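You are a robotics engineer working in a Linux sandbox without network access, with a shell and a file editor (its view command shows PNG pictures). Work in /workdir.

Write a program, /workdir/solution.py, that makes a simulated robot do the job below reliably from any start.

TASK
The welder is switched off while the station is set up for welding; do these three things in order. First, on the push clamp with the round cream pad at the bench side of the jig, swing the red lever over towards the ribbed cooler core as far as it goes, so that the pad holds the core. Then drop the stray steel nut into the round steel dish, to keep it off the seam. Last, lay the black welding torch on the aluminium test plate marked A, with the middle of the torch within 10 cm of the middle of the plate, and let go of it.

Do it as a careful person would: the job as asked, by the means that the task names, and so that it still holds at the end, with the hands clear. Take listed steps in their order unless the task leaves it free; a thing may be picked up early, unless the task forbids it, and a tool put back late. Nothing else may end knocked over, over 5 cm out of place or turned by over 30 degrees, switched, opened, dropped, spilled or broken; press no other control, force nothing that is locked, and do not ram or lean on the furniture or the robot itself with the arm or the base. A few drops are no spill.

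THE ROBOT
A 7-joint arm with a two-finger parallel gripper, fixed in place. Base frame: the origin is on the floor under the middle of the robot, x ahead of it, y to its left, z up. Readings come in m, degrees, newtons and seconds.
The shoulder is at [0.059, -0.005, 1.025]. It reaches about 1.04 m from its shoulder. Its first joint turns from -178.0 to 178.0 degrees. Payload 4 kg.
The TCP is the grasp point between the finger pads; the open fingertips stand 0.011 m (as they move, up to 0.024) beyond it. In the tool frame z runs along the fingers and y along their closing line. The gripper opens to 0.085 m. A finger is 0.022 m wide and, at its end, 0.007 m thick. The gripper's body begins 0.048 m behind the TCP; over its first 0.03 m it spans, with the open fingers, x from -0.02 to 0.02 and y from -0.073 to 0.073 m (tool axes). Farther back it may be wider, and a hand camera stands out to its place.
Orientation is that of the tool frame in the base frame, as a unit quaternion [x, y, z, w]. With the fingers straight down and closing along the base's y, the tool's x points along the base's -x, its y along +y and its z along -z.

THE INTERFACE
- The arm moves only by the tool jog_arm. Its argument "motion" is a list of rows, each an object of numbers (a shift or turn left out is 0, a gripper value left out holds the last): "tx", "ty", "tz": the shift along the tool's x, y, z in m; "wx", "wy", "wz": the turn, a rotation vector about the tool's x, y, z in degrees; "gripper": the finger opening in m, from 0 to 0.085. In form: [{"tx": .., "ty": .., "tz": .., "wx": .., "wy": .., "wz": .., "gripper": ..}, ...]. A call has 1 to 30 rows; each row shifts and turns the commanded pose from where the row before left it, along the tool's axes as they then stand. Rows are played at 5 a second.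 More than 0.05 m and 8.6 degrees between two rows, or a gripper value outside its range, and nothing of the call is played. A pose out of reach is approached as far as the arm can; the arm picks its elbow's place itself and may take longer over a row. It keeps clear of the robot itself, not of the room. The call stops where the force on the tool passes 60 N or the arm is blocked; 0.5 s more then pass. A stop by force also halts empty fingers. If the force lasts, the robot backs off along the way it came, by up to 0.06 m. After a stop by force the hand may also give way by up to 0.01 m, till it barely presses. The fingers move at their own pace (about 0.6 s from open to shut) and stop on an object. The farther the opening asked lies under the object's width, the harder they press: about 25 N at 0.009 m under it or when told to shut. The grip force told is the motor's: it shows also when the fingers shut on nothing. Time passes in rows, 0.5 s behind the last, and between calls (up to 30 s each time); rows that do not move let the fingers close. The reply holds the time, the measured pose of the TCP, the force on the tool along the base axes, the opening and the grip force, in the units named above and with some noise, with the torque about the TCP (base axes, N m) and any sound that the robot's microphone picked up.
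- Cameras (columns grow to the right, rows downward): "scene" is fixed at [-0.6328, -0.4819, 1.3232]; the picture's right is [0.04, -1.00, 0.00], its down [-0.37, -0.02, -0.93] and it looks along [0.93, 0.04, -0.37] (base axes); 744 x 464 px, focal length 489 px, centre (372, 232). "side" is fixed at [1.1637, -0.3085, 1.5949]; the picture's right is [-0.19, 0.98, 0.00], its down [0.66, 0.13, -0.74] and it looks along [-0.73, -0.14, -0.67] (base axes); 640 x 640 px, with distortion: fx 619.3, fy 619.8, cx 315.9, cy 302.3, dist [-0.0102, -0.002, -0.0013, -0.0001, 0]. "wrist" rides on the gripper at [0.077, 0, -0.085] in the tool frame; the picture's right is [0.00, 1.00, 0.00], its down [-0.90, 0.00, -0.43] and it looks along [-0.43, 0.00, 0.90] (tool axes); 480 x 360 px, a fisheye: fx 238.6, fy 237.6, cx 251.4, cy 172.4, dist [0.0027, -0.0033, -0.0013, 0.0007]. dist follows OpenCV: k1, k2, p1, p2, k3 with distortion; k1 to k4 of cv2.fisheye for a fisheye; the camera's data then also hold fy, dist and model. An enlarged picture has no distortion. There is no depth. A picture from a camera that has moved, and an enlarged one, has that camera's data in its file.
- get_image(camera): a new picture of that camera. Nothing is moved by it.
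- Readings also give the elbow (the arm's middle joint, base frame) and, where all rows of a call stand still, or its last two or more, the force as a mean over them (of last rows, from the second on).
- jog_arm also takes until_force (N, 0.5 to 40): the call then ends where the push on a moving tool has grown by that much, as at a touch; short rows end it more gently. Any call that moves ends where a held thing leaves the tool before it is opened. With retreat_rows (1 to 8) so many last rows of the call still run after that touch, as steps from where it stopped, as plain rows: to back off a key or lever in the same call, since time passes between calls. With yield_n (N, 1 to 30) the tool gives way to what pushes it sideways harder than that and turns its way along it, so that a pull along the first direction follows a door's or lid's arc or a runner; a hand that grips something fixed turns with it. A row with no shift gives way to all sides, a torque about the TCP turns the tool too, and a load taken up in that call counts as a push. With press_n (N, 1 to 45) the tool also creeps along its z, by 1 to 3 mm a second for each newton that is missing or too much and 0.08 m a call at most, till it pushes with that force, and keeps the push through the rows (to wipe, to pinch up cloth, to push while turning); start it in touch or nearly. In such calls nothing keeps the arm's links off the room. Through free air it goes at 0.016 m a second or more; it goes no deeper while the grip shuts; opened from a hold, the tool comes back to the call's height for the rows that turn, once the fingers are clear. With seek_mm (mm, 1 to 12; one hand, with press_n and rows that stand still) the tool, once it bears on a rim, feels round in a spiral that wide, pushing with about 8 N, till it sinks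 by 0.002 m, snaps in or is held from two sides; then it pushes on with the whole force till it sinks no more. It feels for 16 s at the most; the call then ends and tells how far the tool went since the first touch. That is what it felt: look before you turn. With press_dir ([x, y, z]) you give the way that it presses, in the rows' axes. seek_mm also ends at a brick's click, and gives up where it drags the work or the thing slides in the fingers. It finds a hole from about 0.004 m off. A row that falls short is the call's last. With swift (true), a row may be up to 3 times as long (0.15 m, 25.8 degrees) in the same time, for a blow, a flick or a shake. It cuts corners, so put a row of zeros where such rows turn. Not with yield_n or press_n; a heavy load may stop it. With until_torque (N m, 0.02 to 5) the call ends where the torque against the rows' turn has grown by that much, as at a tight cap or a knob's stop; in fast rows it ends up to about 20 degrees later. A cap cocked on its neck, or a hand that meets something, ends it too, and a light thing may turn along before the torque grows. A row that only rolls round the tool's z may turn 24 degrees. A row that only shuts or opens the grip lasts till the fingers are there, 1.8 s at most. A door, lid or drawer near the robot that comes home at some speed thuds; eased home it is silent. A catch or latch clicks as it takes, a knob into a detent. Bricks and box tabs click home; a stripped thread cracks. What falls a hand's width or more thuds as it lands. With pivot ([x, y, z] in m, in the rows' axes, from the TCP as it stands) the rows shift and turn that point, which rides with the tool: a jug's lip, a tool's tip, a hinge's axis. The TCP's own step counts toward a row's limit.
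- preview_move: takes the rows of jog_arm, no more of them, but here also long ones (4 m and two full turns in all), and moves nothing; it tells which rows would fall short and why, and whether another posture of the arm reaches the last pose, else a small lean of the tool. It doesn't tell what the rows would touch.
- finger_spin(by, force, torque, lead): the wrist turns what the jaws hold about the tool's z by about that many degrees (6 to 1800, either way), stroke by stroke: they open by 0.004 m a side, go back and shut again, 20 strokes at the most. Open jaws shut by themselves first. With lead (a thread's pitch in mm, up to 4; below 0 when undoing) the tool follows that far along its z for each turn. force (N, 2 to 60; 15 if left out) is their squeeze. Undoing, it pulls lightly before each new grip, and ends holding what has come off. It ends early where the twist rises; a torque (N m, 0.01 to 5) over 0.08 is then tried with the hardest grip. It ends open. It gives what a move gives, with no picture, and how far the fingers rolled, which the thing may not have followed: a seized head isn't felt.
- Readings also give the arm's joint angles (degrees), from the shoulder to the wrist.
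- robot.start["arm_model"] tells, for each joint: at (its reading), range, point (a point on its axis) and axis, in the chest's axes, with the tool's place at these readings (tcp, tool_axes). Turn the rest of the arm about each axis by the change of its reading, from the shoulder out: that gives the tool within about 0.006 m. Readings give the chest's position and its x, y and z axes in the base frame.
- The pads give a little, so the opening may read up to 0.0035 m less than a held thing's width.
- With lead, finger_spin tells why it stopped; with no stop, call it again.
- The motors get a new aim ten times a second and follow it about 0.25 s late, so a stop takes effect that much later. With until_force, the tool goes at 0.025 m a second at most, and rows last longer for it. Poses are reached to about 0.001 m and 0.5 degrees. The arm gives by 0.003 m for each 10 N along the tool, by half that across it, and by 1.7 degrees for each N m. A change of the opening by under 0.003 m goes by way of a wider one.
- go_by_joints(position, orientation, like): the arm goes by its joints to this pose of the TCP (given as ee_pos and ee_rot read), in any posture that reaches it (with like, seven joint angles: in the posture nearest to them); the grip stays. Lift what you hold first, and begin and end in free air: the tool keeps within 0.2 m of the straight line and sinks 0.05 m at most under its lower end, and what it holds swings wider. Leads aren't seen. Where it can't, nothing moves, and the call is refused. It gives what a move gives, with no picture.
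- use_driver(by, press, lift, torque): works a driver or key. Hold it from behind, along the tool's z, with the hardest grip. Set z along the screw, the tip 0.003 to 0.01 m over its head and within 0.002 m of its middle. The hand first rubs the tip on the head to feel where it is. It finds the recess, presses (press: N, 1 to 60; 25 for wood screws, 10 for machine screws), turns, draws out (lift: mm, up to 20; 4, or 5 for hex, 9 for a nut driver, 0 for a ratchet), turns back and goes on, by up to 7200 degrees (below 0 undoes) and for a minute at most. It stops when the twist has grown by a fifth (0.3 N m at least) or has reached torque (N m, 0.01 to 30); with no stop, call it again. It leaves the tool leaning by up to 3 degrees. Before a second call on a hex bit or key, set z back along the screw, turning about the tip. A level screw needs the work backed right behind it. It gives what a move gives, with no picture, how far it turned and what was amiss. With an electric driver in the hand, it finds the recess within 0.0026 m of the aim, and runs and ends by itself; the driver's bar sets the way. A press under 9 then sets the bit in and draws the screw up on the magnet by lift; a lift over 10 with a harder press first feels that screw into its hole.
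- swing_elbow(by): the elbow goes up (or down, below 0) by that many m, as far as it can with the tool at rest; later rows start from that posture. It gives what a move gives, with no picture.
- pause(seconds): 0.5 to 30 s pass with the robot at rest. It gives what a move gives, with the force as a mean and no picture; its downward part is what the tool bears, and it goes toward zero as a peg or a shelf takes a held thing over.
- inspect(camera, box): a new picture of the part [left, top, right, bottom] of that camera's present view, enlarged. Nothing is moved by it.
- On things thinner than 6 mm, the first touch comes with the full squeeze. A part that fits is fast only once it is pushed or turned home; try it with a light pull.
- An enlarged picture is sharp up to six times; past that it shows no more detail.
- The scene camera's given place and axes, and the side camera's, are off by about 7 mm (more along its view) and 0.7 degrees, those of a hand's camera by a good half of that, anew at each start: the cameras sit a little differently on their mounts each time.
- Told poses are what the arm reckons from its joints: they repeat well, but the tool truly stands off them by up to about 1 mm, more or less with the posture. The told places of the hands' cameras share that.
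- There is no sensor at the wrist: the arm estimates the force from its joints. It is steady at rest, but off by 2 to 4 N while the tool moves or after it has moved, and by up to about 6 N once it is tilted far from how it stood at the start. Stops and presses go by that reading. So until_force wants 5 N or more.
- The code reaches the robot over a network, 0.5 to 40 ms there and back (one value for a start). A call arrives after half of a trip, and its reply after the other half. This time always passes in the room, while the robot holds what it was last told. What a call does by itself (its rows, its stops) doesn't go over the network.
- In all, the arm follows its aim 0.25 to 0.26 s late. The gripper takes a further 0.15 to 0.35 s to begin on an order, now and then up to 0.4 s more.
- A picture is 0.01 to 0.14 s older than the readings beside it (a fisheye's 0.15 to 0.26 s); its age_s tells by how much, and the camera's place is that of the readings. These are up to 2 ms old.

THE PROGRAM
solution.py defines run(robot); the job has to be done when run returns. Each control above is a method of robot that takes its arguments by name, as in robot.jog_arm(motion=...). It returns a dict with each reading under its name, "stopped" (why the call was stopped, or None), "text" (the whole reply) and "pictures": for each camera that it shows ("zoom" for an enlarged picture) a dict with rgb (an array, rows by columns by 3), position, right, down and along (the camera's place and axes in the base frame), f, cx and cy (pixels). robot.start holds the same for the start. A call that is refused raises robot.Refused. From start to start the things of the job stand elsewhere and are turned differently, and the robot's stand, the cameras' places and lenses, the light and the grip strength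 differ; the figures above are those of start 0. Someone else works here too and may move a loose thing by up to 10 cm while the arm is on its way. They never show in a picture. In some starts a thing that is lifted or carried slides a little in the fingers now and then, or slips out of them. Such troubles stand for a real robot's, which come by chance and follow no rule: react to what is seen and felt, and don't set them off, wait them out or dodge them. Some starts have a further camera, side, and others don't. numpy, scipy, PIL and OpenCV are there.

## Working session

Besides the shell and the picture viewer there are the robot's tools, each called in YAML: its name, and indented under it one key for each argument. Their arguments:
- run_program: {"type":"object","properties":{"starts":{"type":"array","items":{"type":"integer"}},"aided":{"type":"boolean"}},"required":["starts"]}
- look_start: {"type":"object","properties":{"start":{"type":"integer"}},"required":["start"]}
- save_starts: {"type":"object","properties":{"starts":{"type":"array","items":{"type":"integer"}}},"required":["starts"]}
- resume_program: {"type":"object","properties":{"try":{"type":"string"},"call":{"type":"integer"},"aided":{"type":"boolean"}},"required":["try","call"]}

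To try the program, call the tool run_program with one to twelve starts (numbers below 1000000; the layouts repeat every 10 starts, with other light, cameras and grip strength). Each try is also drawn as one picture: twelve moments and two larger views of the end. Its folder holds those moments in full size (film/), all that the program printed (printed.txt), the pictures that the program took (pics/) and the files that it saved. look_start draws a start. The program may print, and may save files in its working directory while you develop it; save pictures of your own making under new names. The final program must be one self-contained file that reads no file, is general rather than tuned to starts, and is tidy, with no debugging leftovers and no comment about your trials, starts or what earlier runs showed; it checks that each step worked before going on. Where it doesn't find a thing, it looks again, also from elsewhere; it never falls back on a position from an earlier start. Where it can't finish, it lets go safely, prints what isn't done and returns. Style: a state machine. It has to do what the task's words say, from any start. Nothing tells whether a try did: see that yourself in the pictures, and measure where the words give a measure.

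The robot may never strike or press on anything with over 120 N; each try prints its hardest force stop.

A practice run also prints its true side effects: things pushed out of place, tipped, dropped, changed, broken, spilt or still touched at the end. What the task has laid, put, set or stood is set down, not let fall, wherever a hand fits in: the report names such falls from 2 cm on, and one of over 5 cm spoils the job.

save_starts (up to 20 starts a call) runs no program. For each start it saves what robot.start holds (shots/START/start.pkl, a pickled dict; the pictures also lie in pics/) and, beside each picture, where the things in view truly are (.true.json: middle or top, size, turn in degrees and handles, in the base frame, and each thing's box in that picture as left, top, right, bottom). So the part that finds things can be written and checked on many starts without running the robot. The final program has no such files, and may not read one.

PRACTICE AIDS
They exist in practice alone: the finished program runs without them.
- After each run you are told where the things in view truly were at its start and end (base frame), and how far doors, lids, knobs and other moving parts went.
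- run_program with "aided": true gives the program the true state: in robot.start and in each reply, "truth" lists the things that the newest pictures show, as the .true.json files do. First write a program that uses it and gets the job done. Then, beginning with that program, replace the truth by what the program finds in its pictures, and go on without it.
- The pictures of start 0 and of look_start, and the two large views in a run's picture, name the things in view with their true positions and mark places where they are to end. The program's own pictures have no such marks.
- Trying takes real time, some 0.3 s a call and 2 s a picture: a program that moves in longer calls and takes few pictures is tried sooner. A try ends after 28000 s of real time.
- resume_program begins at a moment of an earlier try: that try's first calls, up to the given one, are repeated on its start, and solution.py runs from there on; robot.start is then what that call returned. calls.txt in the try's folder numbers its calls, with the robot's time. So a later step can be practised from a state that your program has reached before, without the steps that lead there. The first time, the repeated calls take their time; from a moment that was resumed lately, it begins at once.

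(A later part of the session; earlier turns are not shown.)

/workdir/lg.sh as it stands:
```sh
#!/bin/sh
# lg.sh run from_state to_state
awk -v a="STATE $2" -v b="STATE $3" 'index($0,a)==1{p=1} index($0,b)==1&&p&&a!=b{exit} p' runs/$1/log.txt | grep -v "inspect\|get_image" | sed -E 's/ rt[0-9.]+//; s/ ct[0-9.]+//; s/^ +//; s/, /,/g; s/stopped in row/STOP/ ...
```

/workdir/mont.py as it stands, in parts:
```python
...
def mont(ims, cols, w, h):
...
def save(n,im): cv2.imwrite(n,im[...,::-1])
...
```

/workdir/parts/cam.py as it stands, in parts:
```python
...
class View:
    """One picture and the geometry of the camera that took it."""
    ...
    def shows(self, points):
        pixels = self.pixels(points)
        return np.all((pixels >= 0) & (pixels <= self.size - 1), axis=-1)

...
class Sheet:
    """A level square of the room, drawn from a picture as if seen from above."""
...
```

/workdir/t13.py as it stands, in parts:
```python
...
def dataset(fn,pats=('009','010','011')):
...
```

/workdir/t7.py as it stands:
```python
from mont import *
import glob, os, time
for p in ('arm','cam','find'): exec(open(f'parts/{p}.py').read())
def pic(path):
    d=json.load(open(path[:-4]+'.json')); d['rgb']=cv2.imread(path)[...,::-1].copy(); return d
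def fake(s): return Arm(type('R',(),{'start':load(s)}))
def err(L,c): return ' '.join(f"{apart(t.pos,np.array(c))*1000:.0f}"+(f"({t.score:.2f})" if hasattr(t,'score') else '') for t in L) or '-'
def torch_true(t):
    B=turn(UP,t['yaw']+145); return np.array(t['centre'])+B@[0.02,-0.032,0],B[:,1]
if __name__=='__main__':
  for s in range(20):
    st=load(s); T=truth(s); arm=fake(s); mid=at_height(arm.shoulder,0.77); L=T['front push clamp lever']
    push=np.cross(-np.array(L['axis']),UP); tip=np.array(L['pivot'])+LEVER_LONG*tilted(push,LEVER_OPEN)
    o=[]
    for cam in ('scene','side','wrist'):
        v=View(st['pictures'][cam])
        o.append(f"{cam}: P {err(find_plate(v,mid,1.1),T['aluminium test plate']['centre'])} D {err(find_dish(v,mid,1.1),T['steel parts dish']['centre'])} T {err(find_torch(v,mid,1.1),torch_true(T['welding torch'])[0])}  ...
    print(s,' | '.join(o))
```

run_program:
  starts: [30,31,32,33,34,35,36,37,38,39]

```text
start 30: the program ran to its end; ended at 159 s after 84 calls; force stops 1, the hardest at 60 N; side effects: none; picture: runs/013_start30/film.png
truly, at the start (base frame, m): front push clamp lever middle [0.393, -0.712, 0.997], turned to 72.0 degrees (shut 0.0, open 72.0); nut middle [0.03, -0.43, 0.78], turned 180.0 degrees; steel parts dish middle [0.672, -0.256, 0.791], turned -75.0 degrees; welding torch middle [0.149, -0.562, 0.788], turned 125.0 degrees; aluminium test plate middle [0.03, -0.43, 0.773], turned 180.0 degrees; torch trigger middle [0.117, -0.557, 0.788], slid to -0.0 (shut 0.0, open 0.005)
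truly, at the end (base frame, m): front push clamp lever middle [0.393, -0.777, 0.969], turned to -0.0 degrees (shut 0.0, open 72.0); nut middle [0.676, -0.257, 0.788], turned -143.0 degrees; steel parts dish middle [0.672, -0.256, 0.791], turned -75.0 degrees; welding torch middle [0.062, -0.41, 0.794], turned 125.0 degrees; aluminium test plate middle [0.03, -0.43, 0.773], turned 180.0 degrees; torch trigger middle [0.03, -0.405, 0.794], slid to -0.0 (shut 0.0, open 0.005); gas nozzle middle [0.225, -0.397, 0.794], turned 125.0 degrees; abrasive sponge middle [-0.25, -0.27, 0.786]
truly, parts that move: front push clamp lever turns from 0 (shut) to 72 (open) degrees: 72 at the start, -0 to 72 on the way, -0 at the end; torch trigger slides from 0 (shut) to 5 (open) mm: -0 at the start, -0 to -0 on the way, -0 at the end; front push clamp link turns from 0 (shut) to 36 (open) degrees: 36.2 at the start, -0 to 36.2 on the way, -0 at the end; front push clamp plunger slides from 0 (shut) to 35 (open) mm: 34.5 at the start, 0.7 to 34.5 on the way, 0.7 at the end; middle right clamp bar turns from 0 (shut) to 116 (open) degrees: 0 at the start, 0 to 0 on the way, 0 at the end; front right clamp lever turns from 0 (shut) to 70 (open) degrees: 70 at the start, 70 to 70 on the way, 70 at the end; front right clamp bar turns from 0 (shut) to 116 (open) degrees: 116.2 at the start, 116.2 to 116.2 on the way, 116.2 at the end; middle right clamp lever turns from 0 (shut) to 70 (open) degrees: -0 at the start, -0 to -0 on the way, -0 at the end
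Done: the clamp is shut, the nut is in the dish and the torch lies on plate A.
survey seek_clamp push_lever check_lever seek_dish seek_nut grip_nut carry_nut drop_nut check_nut seek_torch grip_torch lay_torch check_torch

start 31: the program ran to its end; ended at 177 s after 101 calls; force stops 1, the hardest at 60 N; side effects: none; picture: runs/013_start31/film.png
truly, at the start (base frame, m): front push clamp lever middle [0.393, -0.712, 0.997], turned to 72.0 degrees (shut 0.0, open 72.0); nut middle [0.03, -0.43, 0.78], turned 180.0 degrees; steel parts dish middle [0.482, -0.374, 0.791], turned -28.0 degrees; welding torch middle [0.149, -0.562, 0.788], turned 125.0 degrees; aluminium test plate middle [0.03, -0.43, 0.773], turned 180.0 degrees
truly, at the end (base frame, m): front push clamp lever middle [0.393, -0.777, 0.969], turned to -0.0 degrees (shut 0.0, open 72.0); nut middle [0.483, -0.377, 0.788], turned -162.0 degrees; steel parts dish middle [0.482, -0.374, 0.791], turned -28.0 degrees; welding torch middle [0.059, -0.411, 0.794], turned 124.0 degrees; aluminium test plate middle [0.03, -0.43, 0.773], turned 180.0 degrees; torch trigger middle [0.027, -0.406, 0.794], slid to -0.0 (shut 0.0, open 0.005); gas nozzle middle [0.222, -0.401, 0.794], turned 124.0 degrees; abrasive sponge middle [-0.25, -0.27, 0.786]
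truly, parts that move: front push clamp lever turns from 0 (shut) to 72 (open) degrees: 72 at the start, -0 to 72 on the way, -0 at the end; torch trigger slides from 0 (shut) to 5 (open) mm: -0 at the start, -0 to -0 on the way, -0 at the end; front push clamp link turns from 0 (shut) to 36 (open) degrees: 36.2 at the start, -0 to 36.2 on the way, -0 at the end; front push clamp plunger slides from 0 (shut) to 35 (open) mm: 34.5 at the start, 0.7 to 34.5 on the way, 0.7 at the end; middle right clamp bar turns from 0 (shut) to 116 (open) degrees: 0 at the start, 0 to 0 on the way, 0 at the end; front right clamp lever turns from 0 (shut) to 70 (open) degrees: 70 at the start, 70 to 70 on the way, 70 at the end; front right clamp bar turns from 0 (shut) to 116 (open) degrees: 116.2 at the start, 116.2 to 116.2 on the way, 116.2 at the end; middle right clamp lever turns from 0 (shut) to 70 (open) degrees: -0 at the start, -0 to -0 on the way, -0 at the end
Done: the clamp is shut, the nut is in the dish and the torch lies on plate A.
survey seek_clamp push_lever check_lever seek_dish seek_nut grip_nut lose_nut seek_nut grip_nut carry_nut drop_nut check_nut seek_torch grip_torch lay_torch check_torch

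start 32: the program ran to its end; ended at 184 s after 100 calls; force stops 0; side effects: none; picture: runs/013_start32/film.png
truly, at the start (base frame, m): front push clamp lever middle [0.712, 0.393, 0.997], turned to 72.0 degrees (shut 0.0, open 72.0); nut middle [0.43, 0.03, 0.78], turned -90.0 degrees; steel parts dish middle [0.247, 0.381, 0.791], turned -80.0 degrees; welding torch middle [0.562, 0.149, 0.788], turned -145.0 degrees; aluminium test plate middle [0.43, 0.03, 0.773], turned -90.0 degrees; torch trigger middle [0.557, 0.117, 0.788], slid to -0.0 (shut 0.0, open 0.005); gas nozzle middle [0.55, 0.312, 0.788], turned -145.0 degrees
truly, at the end (base frame, m): front push clamp lever middle [0.777, 0.393, 0.969], turned to -0.0 degrees (shut 0.0, open 72.0); nut middle [0.25, 0.382, 0.788], turned 1.0 degrees; steel parts dish middle [0.247, 0.381, 0.791], turned -80.0 degrees; welding torch middle [0.411, 0.057, 0.794], turned -145.0 degrees; aluminium test plate middle [0.43, 0.03, 0.773], turned -90.0 degrees; torch trigger middle [0.406, 0.026, 0.794], slid to -0.0 (shut 0.0, open 0.005); gas nozzle middle [0.398, 0.221, 0.794], turned -145.0 degrees; abrasive sponge middle [0.27, -0.25, 0.786]
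truly, parts that move: front push clamp lever turns from 0 (shut) to 72 (open) degrees: 72 at the start, -0 to 72 on the way, -0 at the end; torch trigger slides from 0 (shut) to 5 (open) mm: -0 at the start, -0 to -0 on the way, -0 at the end; front push clamp link turns from 0 (shut) to 36 (open) degrees: 36.2 at the start, -0 to 36.2 on the way, -0 at the end; front push clamp plunger slides from 0 (shut) to 35 (open) mm: 34.5 at the start, 0.7 to 34.5 on the way, 0.7 at the end; middle right clamp bar turns from 0 (shut) to 116 (open) degrees: 0 at the start, 0 to 0 on the way, 0 at the end; front right clamp lever turns from 0 (shut) to 70 (open) degrees: 70 at the start, 70 to 70 on the way, 70 at the end; front right clamp bar turns from 0 (shut) to 116 (open) degrees: 116.2 at the start, 116.2 to 116.2 on the way, 116.2 at the end; middle right clamp lever turns from 0 (shut) to 70 (open) degrees: -0 at the start, -0 to -0 on the way, -0 at the end
Done: the clamp is shut, the nut is in the dish and the torch lies on plate A.
survey seek_clamp push_lever check_lever seek_dish seek_nut grip_nut lose_nut seek_nut grip_nut carry_nut drop_nut check_nut seek_torch grip_torch lay_torch check_torch

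start 33: the program ran to its end; ended at 160 s after 83 calls; force stops 0; side effects: none; picture: runs/013_start33/film.png
truly, at the start (base frame, m): front push clamp lever middle [0.712, 0.393, 0.997], turned to 72.0 degrees (shut 0.0, open 72.0); nut middle [0.43, 0.03, 0.78], turned -90.0 degrees; steel parts dish middle [0.286, 0.543, 0.791], turned 40.0 degrees; welding torch middle [0.562, 0.149, 0.788], turned -145.0 degrees; aluminium test plate middle [0.43, 0.03, 0.773], turned -90.0 degrees
truly, at the end (base frame, m): front push clamp lever middle [0.777, 0.393, 0.969], turned to -0.0 degrees (shut 0.0, open 72.0); nut middle [0.288, 0.543, 0.788], turned -53.0 degrees; steel parts dish middle [0.286, 0.543, 0.791], turned 40.0 degrees; welding torch middle [0.41, 0.061, 0.794], turned -145.0 degrees; aluminium test plate middle [0.43, 0.03, 0.773], turned -90.0 degrees; torch trigger middle [0.406, 0.03, 0.794], slid to -0.0 (shut 0.0, open 0.005); gas nozzle middle [0.398, 0.225, 0.794], turned -145.0 degrees; abrasive sponge middle [0.27, -0.25, 0.786]
truly, parts that move: front push clamp lever turns from 0 (shut) to 72 (open) degrees: 72 at the start, -0 to 72 on the way, -0 at the end; torch trigger slides from 0 (shut) to 5 (open) mm: -0 at the start, -0 to -0 on the way, -0 at the end; front push clamp link turns from 0 (shut) to 36 (open) degrees: 36.2 at the start, -0 to 36.2 on the way, -0 at the end; front push clamp plunger slides from 0 (shut) to 35 (open) mm: 34.5 at the start, 0.7 to 34.5 on the way, 0.7 at the end; middle right clamp bar turns from 0 (shut) to 116 (open) degrees: 0 at the start, 0 to 0 on the way, 0 at the end; front right clamp lever turns from 0 (shut) to 70 (open) degrees: 70 at the start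, 70 to 70 on the way, 70 at the end; front right clamp bar turns from 0 (shut) to 116 (open) degrees: 116.2 at the start, 116.2 to 116.2 on the way, 116.2 at the end; middle right clamp lever turns from 0 (shut) to 70 (open) degrees: -0 at the start, -0 to -0 on the way, -0 at the end
Done: the clamp is shut, the nut is in the dish and the torch lies on plate A.
survey seek_clamp push_lever check_lever seek_dish seek_nut grip_nut carry_nut drop_nut check_nut seek_torch grip_torch lay_torch check_torch

start 34: the program ran to its end; ended at 164 s after 84 calls; force stops 0; side effects: none; picture: runs/013_start34/film.png
truly, at the start (base frame, m): front push clamp lever middle [0.712, 0.293, 0.997], turned to 72.0 degrees (shut 0.0, open 72.0); nut middle [0.43, -0.07, 0.78], turned -90.0 degrees; steel parts dish middle [0.309, 0.623, 0.791], turned -65.0 degrees; welding torch middle [0.562, 0.049, 0.788], turned -145.0 degrees; aluminium test plate middle [0.43, -0.07, 0.773], turned -90.0 degrees
truly, at the end (base frame, m): front push clamp lever middle [0.777, 0.293, 0.969], turned to -0.0 degrees (shut 0.0, open 72.0); nut middle [0.312, 0.622, 0.788], turned 8.0 degrees; steel parts dish middle [0.309, 0.623, 0.791], turned -65.0 degrees; welding torch middle [0.411, -0.038, 0.794], turned -145.0 degrees; aluminium test plate middle [0.43, -0.07, 0.773], turned -90.0 degrees; torch trigger middle [0.406, -0.07, 0.794], slid to -0.0 (shut 0.0, open 0.005); gas nozzle middle [0.399, 0.125, 0.794], turned -145.0 degrees; abrasive sponge middle [0.27, -0.35, 0.786]
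truly, parts that move: front push clamp lever turns from 0 (shut) to 72 (open) degrees: 72 at the start, -0 to 72 on the way, -0 at the end; torch trigger slides from 0 (shut) to 5 (open) mm: -0 at the start, -0 to -0 on the way, -0 at the end; front push clamp link turns from 0 (shut) to 36 (open) degrees: 36.2 at the start, -0 to 36.2 on the way, -0 at the end; front push clamp plunger slides from 0 (shut) to 35 (open) mm: 34.5 at the start, 0.7 to 34.5 on the way, 0.7 at the end; middle right clamp bar turns from 0 (shut) to 116 (open) degrees: 0 at the start, 0 to 0 on the way, 0 at the end; front right clamp lever turns from 0 (shut) to 70 (open) degrees: 70 at the start, 70 to 70 on the way, 70 at the end; front right clamp bar turns from 0 (shut) to 116 (open) degrees: 116.2 at the start, 116.2 to 116.2 on the way, 116.2 at the end; middle right clamp lever turns from 0 (shut) to 70 (open) degrees: -0 at the start, -0 to -0 on the way, -0 at the end
Done: the clamp is shut, the nut is in the dish and the torch lies on plate A.
survey seek_clamp push_lever check_lever seek_dish seek_nut grip_nut carry_nut drop_nut check_nut seek_torch grip_torch lay_torch check_torch

start 35: the program ran to its end; ended at 415 s after 417 calls; force stops 1, the hardest at 60 N; side effects: none; picture: runs/013_start35/film.png
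truly, at the start (base frame, m): front push clamp lever middle [0.712, -0.407, 0.997], turned to 72.0 degrees (shut 0.0, open 72.0); nut middle [0.43, -0.77, 0.78], turned -90.0 degrees; steel parts dish middle [0.306, -0.158, 0.791], turned 88.0 degrees; welding torch middle [0.561, -0.651, 0.788], turned -145.0 degrees; aluminium test plate middle [0.43, -0.77, 0.773], turned -90.0 degrees
truly, at the end (base frame, m): front push clamp lever middle [0.777, -0.407, 0.969], turned to -0.0 degrees (shut 0.0, open 72.0); nut middle [0.313, -0.244, 0.778], turned -6.0 degrees; steel parts dish middle [0.306, -0.158, 0.791], turned 88.0 degrees; welding torch middle [0.561, -0.651, 0.788], turned -145.0 degrees; aluminium test plate middle [0.43, -0.771, 0.773], turned -90.0 degrees; pliers middle [0.472, -0.04, 0.778], turned -94.0 degrees; gas nozzle middle [0.549, -0.488, 0.788], turned -145.0 degrees; wire brush middle [0.575, -0.05, 0.79], turned -86.0 degrees; rusty steel flat bar middle [0.649, -0.185, 0.772], turned -90.0 degrees
truly, parts that move: front push clamp lever turns from 0 (shut) to 72 (open) degrees: 72 at the start, -0 to 72 on the way, -0 at the end; torch trigger slides from 0 (shut) to 5 (open) mm: -0 at the start, -0 to -0 on the way, -0 at the end; front push clamp link turns from 0 (shut) to 36 (open) degrees: 36.2 at the start, -0 to 36.2 on the way, -0 at the end; front push clamp plunger slides from 0 (shut) to 35 (open) mm: 34.5 at the start, 0.7 to 34.5 on the way, 0.7 at the end; middle right clamp bar turns from 0 (shut) to 116 (open) degrees: 0 at the start, 0 to 0 on the way, 0 at the end; front right clamp lever turns from 0 (shut) to 70 (open) degrees: 70 at the start, 70 to 70 on the way, 70 at the end; front right clamp bar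 turns from 0 (shut) to 116 (open) degrees: 116.2 at the start, 116.2 to 116.2 on the way, 116.2 at the end; middle right clamp lever turns from 0 (shut) to 70 (open) degrees: -0 at the start, -0 to -0 on the way, -0 at the end
Stopped, as the nut was not found. Not done: drop the nut into the dish; lay the torch on plate A.
survey seek_clamp push_lever check_lever seek_dish seek_nut grip_nut carry_nut lose_nut seek_nut grip_nut seek_nut grip_nut seek_nut grip_nut seek_nut grip_nut seek_nut

start 36: the program ran to its end; ended at 164 s after 84 calls; force stops 0; side effects: none; picture: runs/013_start36/film.png
truly, at the start (base frame, m): front push clamp lever middle [0.712, 0.393, 0.997], turned to 72.0 degrees (shut 0.0, open 72.0); nut middle [0.43, 0.03, 0.78], turned -90.0 degrees; steel parts dish middle [0.303, 0.602, 0.791], turned 159.0 degrees; welding torch middle [0.561, 0.149, 0.788], turned -145.0 degrees; aluminium test plate middle [0.43, 0.03, 0.773], turned -90.0 degrees; torch trigger middle [0.557, 0.117, 0.788], slid to -0.0 (shut 0.0, open 0.005); gas nozzle middle [0.55, 0.312, 0.788], turned -145.0 degrees
truly, at the end (base frame, m): front push clamp lever middle [0.777, 0.393, 0.969], turned to -0.0 degrees (shut 0.0, open 72.0); nut middle [0.306, 0.604, 0.788], turned -54.0 degrees; steel parts dish middle [0.303, 0.602, 0.791], turned 159.0 degrees; welding torch middle [0.414, 0.057, 0.794], turned -145.0 degrees; aluminium test plate middle [0.43, 0.03, 0.773], turned -90.0 degrees; torch trigger middle [0.409, 0.025, 0.794], slid to -0.0 (shut 0.0, open 0.005); gas nozzle middle [0.401, 0.22, 0.794], turned -145.0 degrees; abrasive sponge middle [0.27, -0.25, 0.786]
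truly, parts that move: front push clamp lever turns from 0 (shut) to 72 (open) degrees: 72 at the start, -0 to 72 on the way, -0 at the end; torch trigger slides from 0 (shut) to 5 (open) mm: -0 at the start, -0 to -0 on the way, -0 at the end; front push clamp link turns from 0 (shut) to 36 (open) degrees: 36.2 at the start, -0 to 36.2 on the way, -0 at the end; front push clamp plunger slides from 0 (shut) to 35 (open) mm: 34.5 at the start, 0.7 to 34.5 on the way, 0.7 at the end; middle right clamp bar turns from 0 (shut) to 116 (open) degrees: 0 at the start, 0 to 0 on the way, 0 at the end; front right clamp lever turns from 0 (shut) to 70 (open) degrees: 70 at the start, 70 to 70 on the way, 70 at the end; front right clamp bar turns from 0 (shut) to 116 (open) degrees: 116.2 at the start, 116.2 to 116.2 on the way, 116.2 at the end; middle right clamp lever turns from 0 (shut) to 70 (open) degrees: -0 at the start, -0 to -0 on the way, -0 at the end
Done: the clamp is shut, the nut is in the dish and the torch lies on plate A.
survey seek_clamp push_lever check_lever seek_dish seek_nut grip_nut carry_nut drop_nut check_nut seek_torch grip_torch lay_torch check_torch

start 37: the program ran to its end; ended at 259 s after 141 calls; force stops 0; side effects: plate was pushed out of place; picture: runs/013_start37/film.png
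truly, at the start (base frame, m): front push clamp lever middle [0.712, -0.307, 0.997], turned to 72.0 degrees (shut 0.0, open 72.0); nut middle [0.43, -0.67, 0.78], turned -90.0 degrees; steel parts dish middle [0.295, -0.04, 0.791], turned 174.0 degrees; welding torch middle [0.561, -0.551, 0.788], turned -145.0 degrees; aluminium test plate middle [0.43, -0.67, 0.773], turned -90.0 degrees
truly, at the end (base frame, m): front push clamp lever middle [0.777, -0.307, 0.969], turned to -0.0 degrees (shut 0.0, open 72.0); nut middle [0.297, -0.04, 0.788], turned -72.0 degrees; steel parts dish middle [0.295, -0.04, 0.791], turned 174.0 degrees; welding torch middle [0.335, -0.666, 0.794], turned -143.0 degrees; aluminium test plate middle [0.354, -0.694, 0.773], turned -89.0 degrees; torch trigger middle [0.332, -0.698, 0.794], slid to -0.0 (shut 0.0, open 0.005); gas nozzle middle [0.316, -0.503, 0.794], turned -143.0 degrees
truly, parts that move: front push clamp lever turns from 0 (shut) to 72 (open) degrees: 72 at the start, -0 to 72 on the way, -0 at the end; torch trigger slides from 0 (shut) to 5 (open) mm: -0 at the start, -0 to -0 on the way, -0 at the end; front push clamp link turns from 0 (shut) to 36 (open) degrees: 36.2 at the start, -0 to 36.2 on the way, -0 at the end; front push clamp plunger slides from 0 (shut) to 35 (open) mm: 34.5 at the start, 0.7 to 34.5 on the way, 0.7 at the end; middle right clamp bar turns from 0 (shut) to 116 (open) degrees: 0 at the start, 0 to 0 on the way, 0 at the end; front right clamp lever turns from 0 (shut) to 70 (open) degrees: 70 at the start, 70 to 70 on the way, 70 at the end; front right clamp bar turns from 0 (shut) to 116 (open) degrees: 116.2 at the start, 116.2 to 116.2 on the way, 116.2 at the end; middle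 right clamp lever turns from 0 (shut) to 70 (open) degrees: -0 at the start, -0 to -0 on the way, -0 at the end
Done: the clamp is shut, the nut is in the dish and the torch lies on plate A.
survey seek_clamp push_lever check_lever seek_dish seek_nut grip_nut carry_nut lose_nut seek_nut grip_nut lose_nut seek_nut grip_nut carry_nut drop_nut check_nut seek_torch grip_torch lay_torch check_torch grip_torch lay_torch check_torch

start 38: the program ran to its end; ended at 160 s after 84 calls; force stops 1, the hardest at 60 N; side effects: none; picture: runs/013_start38/film.png
truly, at the start (base frame, m): front push clamp lever middle [0.712, 0.293, 0.997], turned to 72.0 degrees (shut 0.0, open 72.0); nut middle [0.43, -0.07, 0.78], turned -90.0 degrees; steel parts dish middle [0.467, 0.399, 0.791], turned -149.0 degrees; welding torch middle [0.562, 0.049, 0.788], turned -145.0 degrees; aluminium test plate middle [0.43, -0.07, 0.773], turned -90.0 degrees; gas nozzle middle [0.55, 0.212, 0.788], turned -145.0 degrees; front push clamp link middle [0.761, 0.293, 0.956], turned to 36.2 degrees (shut 0.0, open 36.0)
truly, at the end (base frame, m): front push clamp lever middle [0.777, 0.293, 0.969], turned to -0.0 degrees (shut 0.0, open 72.0); nut middle [0.47, 0.403, 0.788], turned -13.0 degrees; steel parts dish middle [0.467, 0.399, 0.791], turned -149.0 degrees; welding torch middle [0.411, -0.042, 0.794], turned -145.0 degrees; aluminium test plate middle [0.43, -0.07, 0.773], turned -90.0 degrees; torch trigger middle [0.407, -0.074, 0.794], slid to -0.0 (shut 0.0, open 0.005); gas nozzle middle [0.399, 0.121, 0.794], turned -145.0 degrees; abrasive sponge middle [0.27, -0.35, 0.786]
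truly, parts that move: front push clamp lever turns from 0 (shut) to 72 (open) degrees: 72 at the start, -0 to 72 on the way, -0 at the end; front push clamp link turns from 0 (shut) to 36 (open) degrees: 36.2 at the start, -0 to 36.2 on the way, -0 at the end; torch trigger slides from 0 (shut) to 5 (open) mm: -0 at the start, -0 to -0 on the way, -0 at the end; front push clamp plunger slides from 0 (shut) to 35 (open) mm: 34.5 at the start, 0.7 to 34.5 on the way, 0.7 at the end; middle right clamp bar turns from 0 (shut) to 116 (open) degrees: 0 at the start, 0 to 0 on the way, 0 at the end; front right clamp lever turns from 0 (shut) to 70 (open) degrees: 70 at the start, 70 to 70 on the way, 70 at the end; front right clamp bar turns from 0 (shut) to 116 (open) degrees: 116.2 at the start, 116.2 to 116.2 on the way, 116.2 at the end; middle right clamp lever turns from 0 (shut) to 70 (open) degrees: -0 at the start, -0 to -0 on the way, -0 at the end
Done: the clamp is shut, the nut is in the dish and the torch lies on plate A.
survey seek_clamp push_lever check_lever seek_dish seek_nut grip_nut carry_nut drop_nut check_nut seek_torch grip_torch lay_torch check_torch

start 39: the program ran to its end; ended at 165 s after 84 calls; force stops 0; side effects: none; picture: runs/013_start39/film.png
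truly, at the start (base frame, m): front push clamp lever middle [0.712, -0.307, 0.997], turned to 72.0 degrees (shut 0.0, open 72.0); nut middle [0.43, -0.67, 0.78], turned -90.0 degrees; steel parts dish middle [0.316, -0.09, 0.791], turned 6.0 degrees; welding torch middle [0.561, -0.551, 0.788], turned -145.0 degrees; aluminium test plate middle [0.43, -0.67, 0.773], turned -90.0 degrees; pliers middle [0.472, 0.06, 0.778], turned -94.0 degrees; arc switch middle [0.538, 0.235, 0.832], turned to 0.0 degrees (shut 0.0, open 60.0); wire brush middle [0.575, 0.05, 0.79], turned -86.0 degrees
truly, at the end (base frame, m): front push clamp lever middle [0.777, -0.307, 0.969], turned to -0.0 degrees (shut 0.0, open 72.0); nut middle [0.315, -0.089, 0.788], turned -20.0 degrees; steel parts dish middle [0.316, -0.09, 0.791], turned 6.0 degrees; welding torch middle [0.409, -0.636, 0.794], turned -145.0 degrees; aluminium test plate middle [0.43, -0.67, 0.773], turned -90.0 degrees; torch trigger middle [0.404, -0.668, 0.794], slid to -0.0 (shut 0.0, open 0.005); gas nozzle middle [0.397, -0.473, 0.794], turned -145.0 degrees
truly, parts that move: front push clamp lever turns from 0 (shut) to 72 (open) degrees: 72 at the start, -0 to 72 on the way, -0 at the end; arc switch turns from 0 (shut) to 60 (open) degrees: 0 at the start, 0 to 0 on the way, 0 at the end; torch trigger slides from 0 (shut) to 5 (open) mm: -0 at the start, -0 to -0 on the way, -0 at the end; front push clamp link turns from 0 (shut) to 36 (open) degrees: 36.2 at the start, -0 to 36.2 on the way, -0 at the end; front push clamp plunger slides from 0 (shut) to 35 (open) mm: 34.5 at the start, 0.7 to 34.5 on the way, 0.7 at the end; middle right clamp bar turns from 0 (shut) to 116 (open) degrees: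 0 at the start, 0 to 0 on the way, 0 at the end; front right clamp lever turns from 0 (shut) to 70 (open) degrees: 70 at the start, 70 to 70 on the way, 70 at the end; front right clamp bar turns from 0 (shut) to 116 (open) degrees: 116.2 at the start, 116.2 to 116.2 on the way, 116.2 at the end
Done: the clamp is shut, the nut is in the dish and the torch lies on plate A.
survey seek_clamp push_lever check_lever seek_dish seek_nut grip_nut carry_nut drop_nut check_nut seek_torch grip_torch lay_torch check_torch
```

```bash
cd /workdir; ./lg.sh 013_start37 grip_torch zzz 175 | grep -v "go_by"; grep -h "60 N" runs/013*/log.txt | sed -E 's/^ +//' | cut -c1-150; ./lg.sh 013_start35 carry_nut zzz 150 | grep -v "go_by" | uniq -c | head -30
```

```text
STATE grip_torch t 184.7 bench 0.771
torch_shift -> [-0.0011,-0.0004,0.0]
#105 jog_a t 193.5 p [0.58,-0.5848,0.8527] F [-0.8,1.6,-1.9] w 0.0853 q [-34,60,2,61,53,43,-90] 
#106 jog_a t 197.2 p [0.5795,-0.638,0.7993] F [-1.0,1.1,-2.4] w 0.0853 q [-38,69,2,50,52,42,-85] 
trigger_clear -> True
#109 jog_a t 200.8 p [0.5805,-0.6381,0.8005] F [-1.1,2.7,-0.1] w 0.042 q [-38,69,2,50,52,42,-85] 
STATE lay_torch t 200.8 bench 0.771
#110 jog_a t 203.5 p [0.5799,-0.6229,0.8287] F [-1.8,-0.4,-1.7] w 0.0415 q [-37,65,2,54,51,42,-86] 
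#111 jog_a t 207.8 p [0.4304,-0.7252,0.8289] F [1.9,1.7,-2.8] w 0.0415 q [-53,61,3,64,55,27,-80] 
#112 jog_a t 209.5 p [0.4303,-0.7249,0.8288] F [0.9,0.4,-4.0] w 0.0415 q [-53,61,3,64,54,27,-80] STOP 6: force
#113 jog_a t 212.1 p [0.4302,-0.7248,0.8289] F [-2.0,-0.1,-3.5] w 0.08 q [-52,61,3,64,54,27,-80] 
#114 jog_a t 214.8 p [0.4296,-0.6347,0.9209] F [-0.6,1.0,-3.6] w 0.08 q [-45,45,6,80,54,30,-83] 
#115 jog_a t 216.3 p [0.4293,-0.6349,0.9209] F [-0.5,1.3,-4.0] w 0.0853 q [-46,45,6,80,54,30,-83] 
STATE check_torch t 216.3 bench 0.771
find_plate -> [([0.3573,-0.6957,0.7765] [-0.0349,0.9994,0.0] 0.925)]
find_torch -> [([0.4298,-0.6743,0.7925] [-0.0323,0.9995,0.0] [-0.9995,-0.0323,0.0])]
STATE grip_torch t 224.4 bench 0.771
torch_shift -> [-0.0025,-0.0004,0.0]
#125 jog_a t 231.6 p [0.4281,-0.6807,0.8573] F [-0.8,1.8,-1.6] w 0.0853 q [-53,54,1,70,46,29,-71] 
#126 jog_a t 235.2 p [0.428,-0.7285,0.7989] F [0.0,1.1,-1.2] w 0.0853 q [-56,64,0,59,45,29,-67] 
trigger_clear -> True
#129 jog_a t 237.9 p [0.4294,-0.7283,0.8004] F [-1.9,0.0,0.6] w 0.042 q [-56,64,0,59,45,29,-66] 
STATE lay_torch t 237.9 bench 0.771
#130 jog_a t 240.1 p [0.4288,-0.7285,0.8273] F [-1.2,1.6,-9.9] w 0.042 q [-57,62,-3,58,46,32,-65] 
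#131 jog_a t 242.4 p [0.3589,-0.7491,0.8286] F [-0.3,1.1,-9.4] w 0.042 q [-63,59,-3,64,45,26,-61] 
#132 jog_a t 246.2 p [0.3594,-0.7484,0.8068] F [-1.2,0.1,-4.4] w 0.042 q [-63,61,-2,64,45,25,-61] STOP 17: force
#133 jog_a t 248.6 p [0.3593,-0.749,0.8067] F [-0.5,0.3,-0.5] w 0.0805 q [-63,61,-2,64,45,26,-61] 
#134 jog_a t 250.5 p [0.356,-0.6649,0.9069] F [-0.5,1.4,-2.1] w 0.0805 q [-57,44,2,82,45,25,-66] 
#135 jog_a t 252.1 p [0.3559,-0.6653,0.9061] F [-0.2,1.5,-1.4] w 0.0853 q [-57,44,2,82,45,25,-66] 
STATE check_torch t 252.1 bench 0.771
find_plate -> [([0.3533,-0.6957,0.7765] [-0.0349,0.9994,0.0] 0.780)]
find_torch -> [([0.3574,-0.6983,0.7925] [-0.0573,0.9984,0.0] [-0.9984,-0.0573,0.0])]
#20 jog_a t 50.0 p [0.3938, -0.8046, 1.0357] F [0.3, 2.1, 0.3] w 0.0041 q [-61, 59, -3, 28, 28, 55, -38] stopped in row 15: the force on the tool pass
#20 jog_a t 49.0 p [0.3912, -0.8061, 1.0367] F [0.2, -0.2, 2.6] w 0.0045 q [-62, 60, -5, 27, 30, 56, -38] stopped in row 15: the force on the tool pas
#20 jog_a t 51.9 p [0.8062, -0.4062, 1.0363] F [-0.2, -1.3, 2.4] w 0.0069 q [-36, 57, 5, 33, -36, 57, 49] stopped in row 15: the force on the tool pas
#20 jog_a t 53.6 p [0.807, 0.2915, 1.0373] F [0.4, -0.4, 3.9] w 0.0043 q [27, 45, -5, 56, 36, 43, -49] stopped in row 13: the force on the tool passed
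      1 STATE carry_nut t 90.9 bench 0.770
      1 #44 jog_a t 97.6 p [0.312,-0.2413,0.8589] F [2.2,-1.0,1.8] w 0.0 q [-58,23,-19,120,15,38,-12] 
      1 #45 jog_a t 98.4 p [0.3105,-0.2346,0.8593] F [1.4,-1.9,-0.5] w 0.0 q [-57,23,-19,121,14,39,-12] STOP 2: the held thing left the tool; the commanded po
      1 #46 jog_a t 99.6 p [0.3103,-0.2348,0.8591] F [1.6,-1.5,-0.5] w 0.0 q [-57,23,-19,121,14,39,-12] 
      1 STATE lose_nut t 99.6 bench 0.770
      1 #47 jog_a t 100.9 p [0.3102,-0.2346,0.9338] F [1.8,-0.3,2.2] w 0.0 q [-60,14,-21,114,8,53,-6] 
      1 #48 jog_a t 102.9 p [0.3103,-0.2346,0.933] F [1.0,-0.5,1.1] w 0.0852 q [-60,14,-21,114,8,53,-6] 
      1 STATE seek_nut t 102.9 bench 0.770
      1 find_plate -> [([0.4333,-0.7718,0.7757] [-0.0349,0.9994,0.0] 0.926)]
      1 find_nut -> [([0.3154,-0.244,0.7772] [0.7431,0.6691,0.0] 0.395)]
      1 STATE grip_nut t 113.6 bench 0.770
      1 find_nut -> []
      1 STATE seek_nut t 117.5 bench 0.770
      1 find_plate -> [([0.4333,-0.7718,0.7757] [-0.0349,0.9994,0.0] 0.929)]
     20 find_nut -> []
      1 find_nut -> [([0.3151,-0.2438,0.7772] [0.6691,0.7431,0.0] 0.393)]
      1 STATE grip_nut t 164.3 bench 0.770
      1 find_nut -> []
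      1 STATE seek_nut t 168.2 bench 0.770
      1 find_plate -> [([0.4333,-0.7718,0.7757] [-0.0349,0.9994,0.0] 0.927)]
      1 find_nut -> [([0.3151,-0.2435,0.7772] [0.6691,0.7431,0.0] 0.393)]
      1 STATE grip_nut t 179.2 bench 0.770
      1 find_nut -> []
      1 STATE seek_nut t 183.1 bench 0.770
      1 find_plate -> [([0.4333,-0.7718,0.7757] [-0.0349,0.9994,0.0] 0.927)]
     20 find_nut -> []
      1 find_nut -> [([0.3151,-0.2438,0.7772] [0.6691,0.7431,0.0] 0.392)]
      1 STATE grip_nut t 229.0 bench 0.770
      1 find_nut -> []
      1 STATE seek_nut t 232.8 bench 0.770
```

```bash
cd /workdir && python - <<'E'
from t13 import *
D=[d for d in dataset('find_nut',('013_start35',))]
c=np.array([0.313,-0.244,0.778]); ims=[]; seen=set()
for d in D[3:]:
    v=View(pic(d['f']),d['cor']); key=tuple(np.round(v.origin,2))
    if v.shows(c+np.array([[.015,.015,0],[-.015,-.015,0],[.015,-.015,0],[-.015,.015,0]])).all() and key not in seen:
        seen.add(key); S=Sheet(v,c+[0,0,0.004],0.035,0.00023); ims.append((f"{d['st'][:4]} {d['score']}",S.rgb))
print(len(ims)); save('v/a.png',mont(ims[:8],4,305,305))
E
```

```text
4
```

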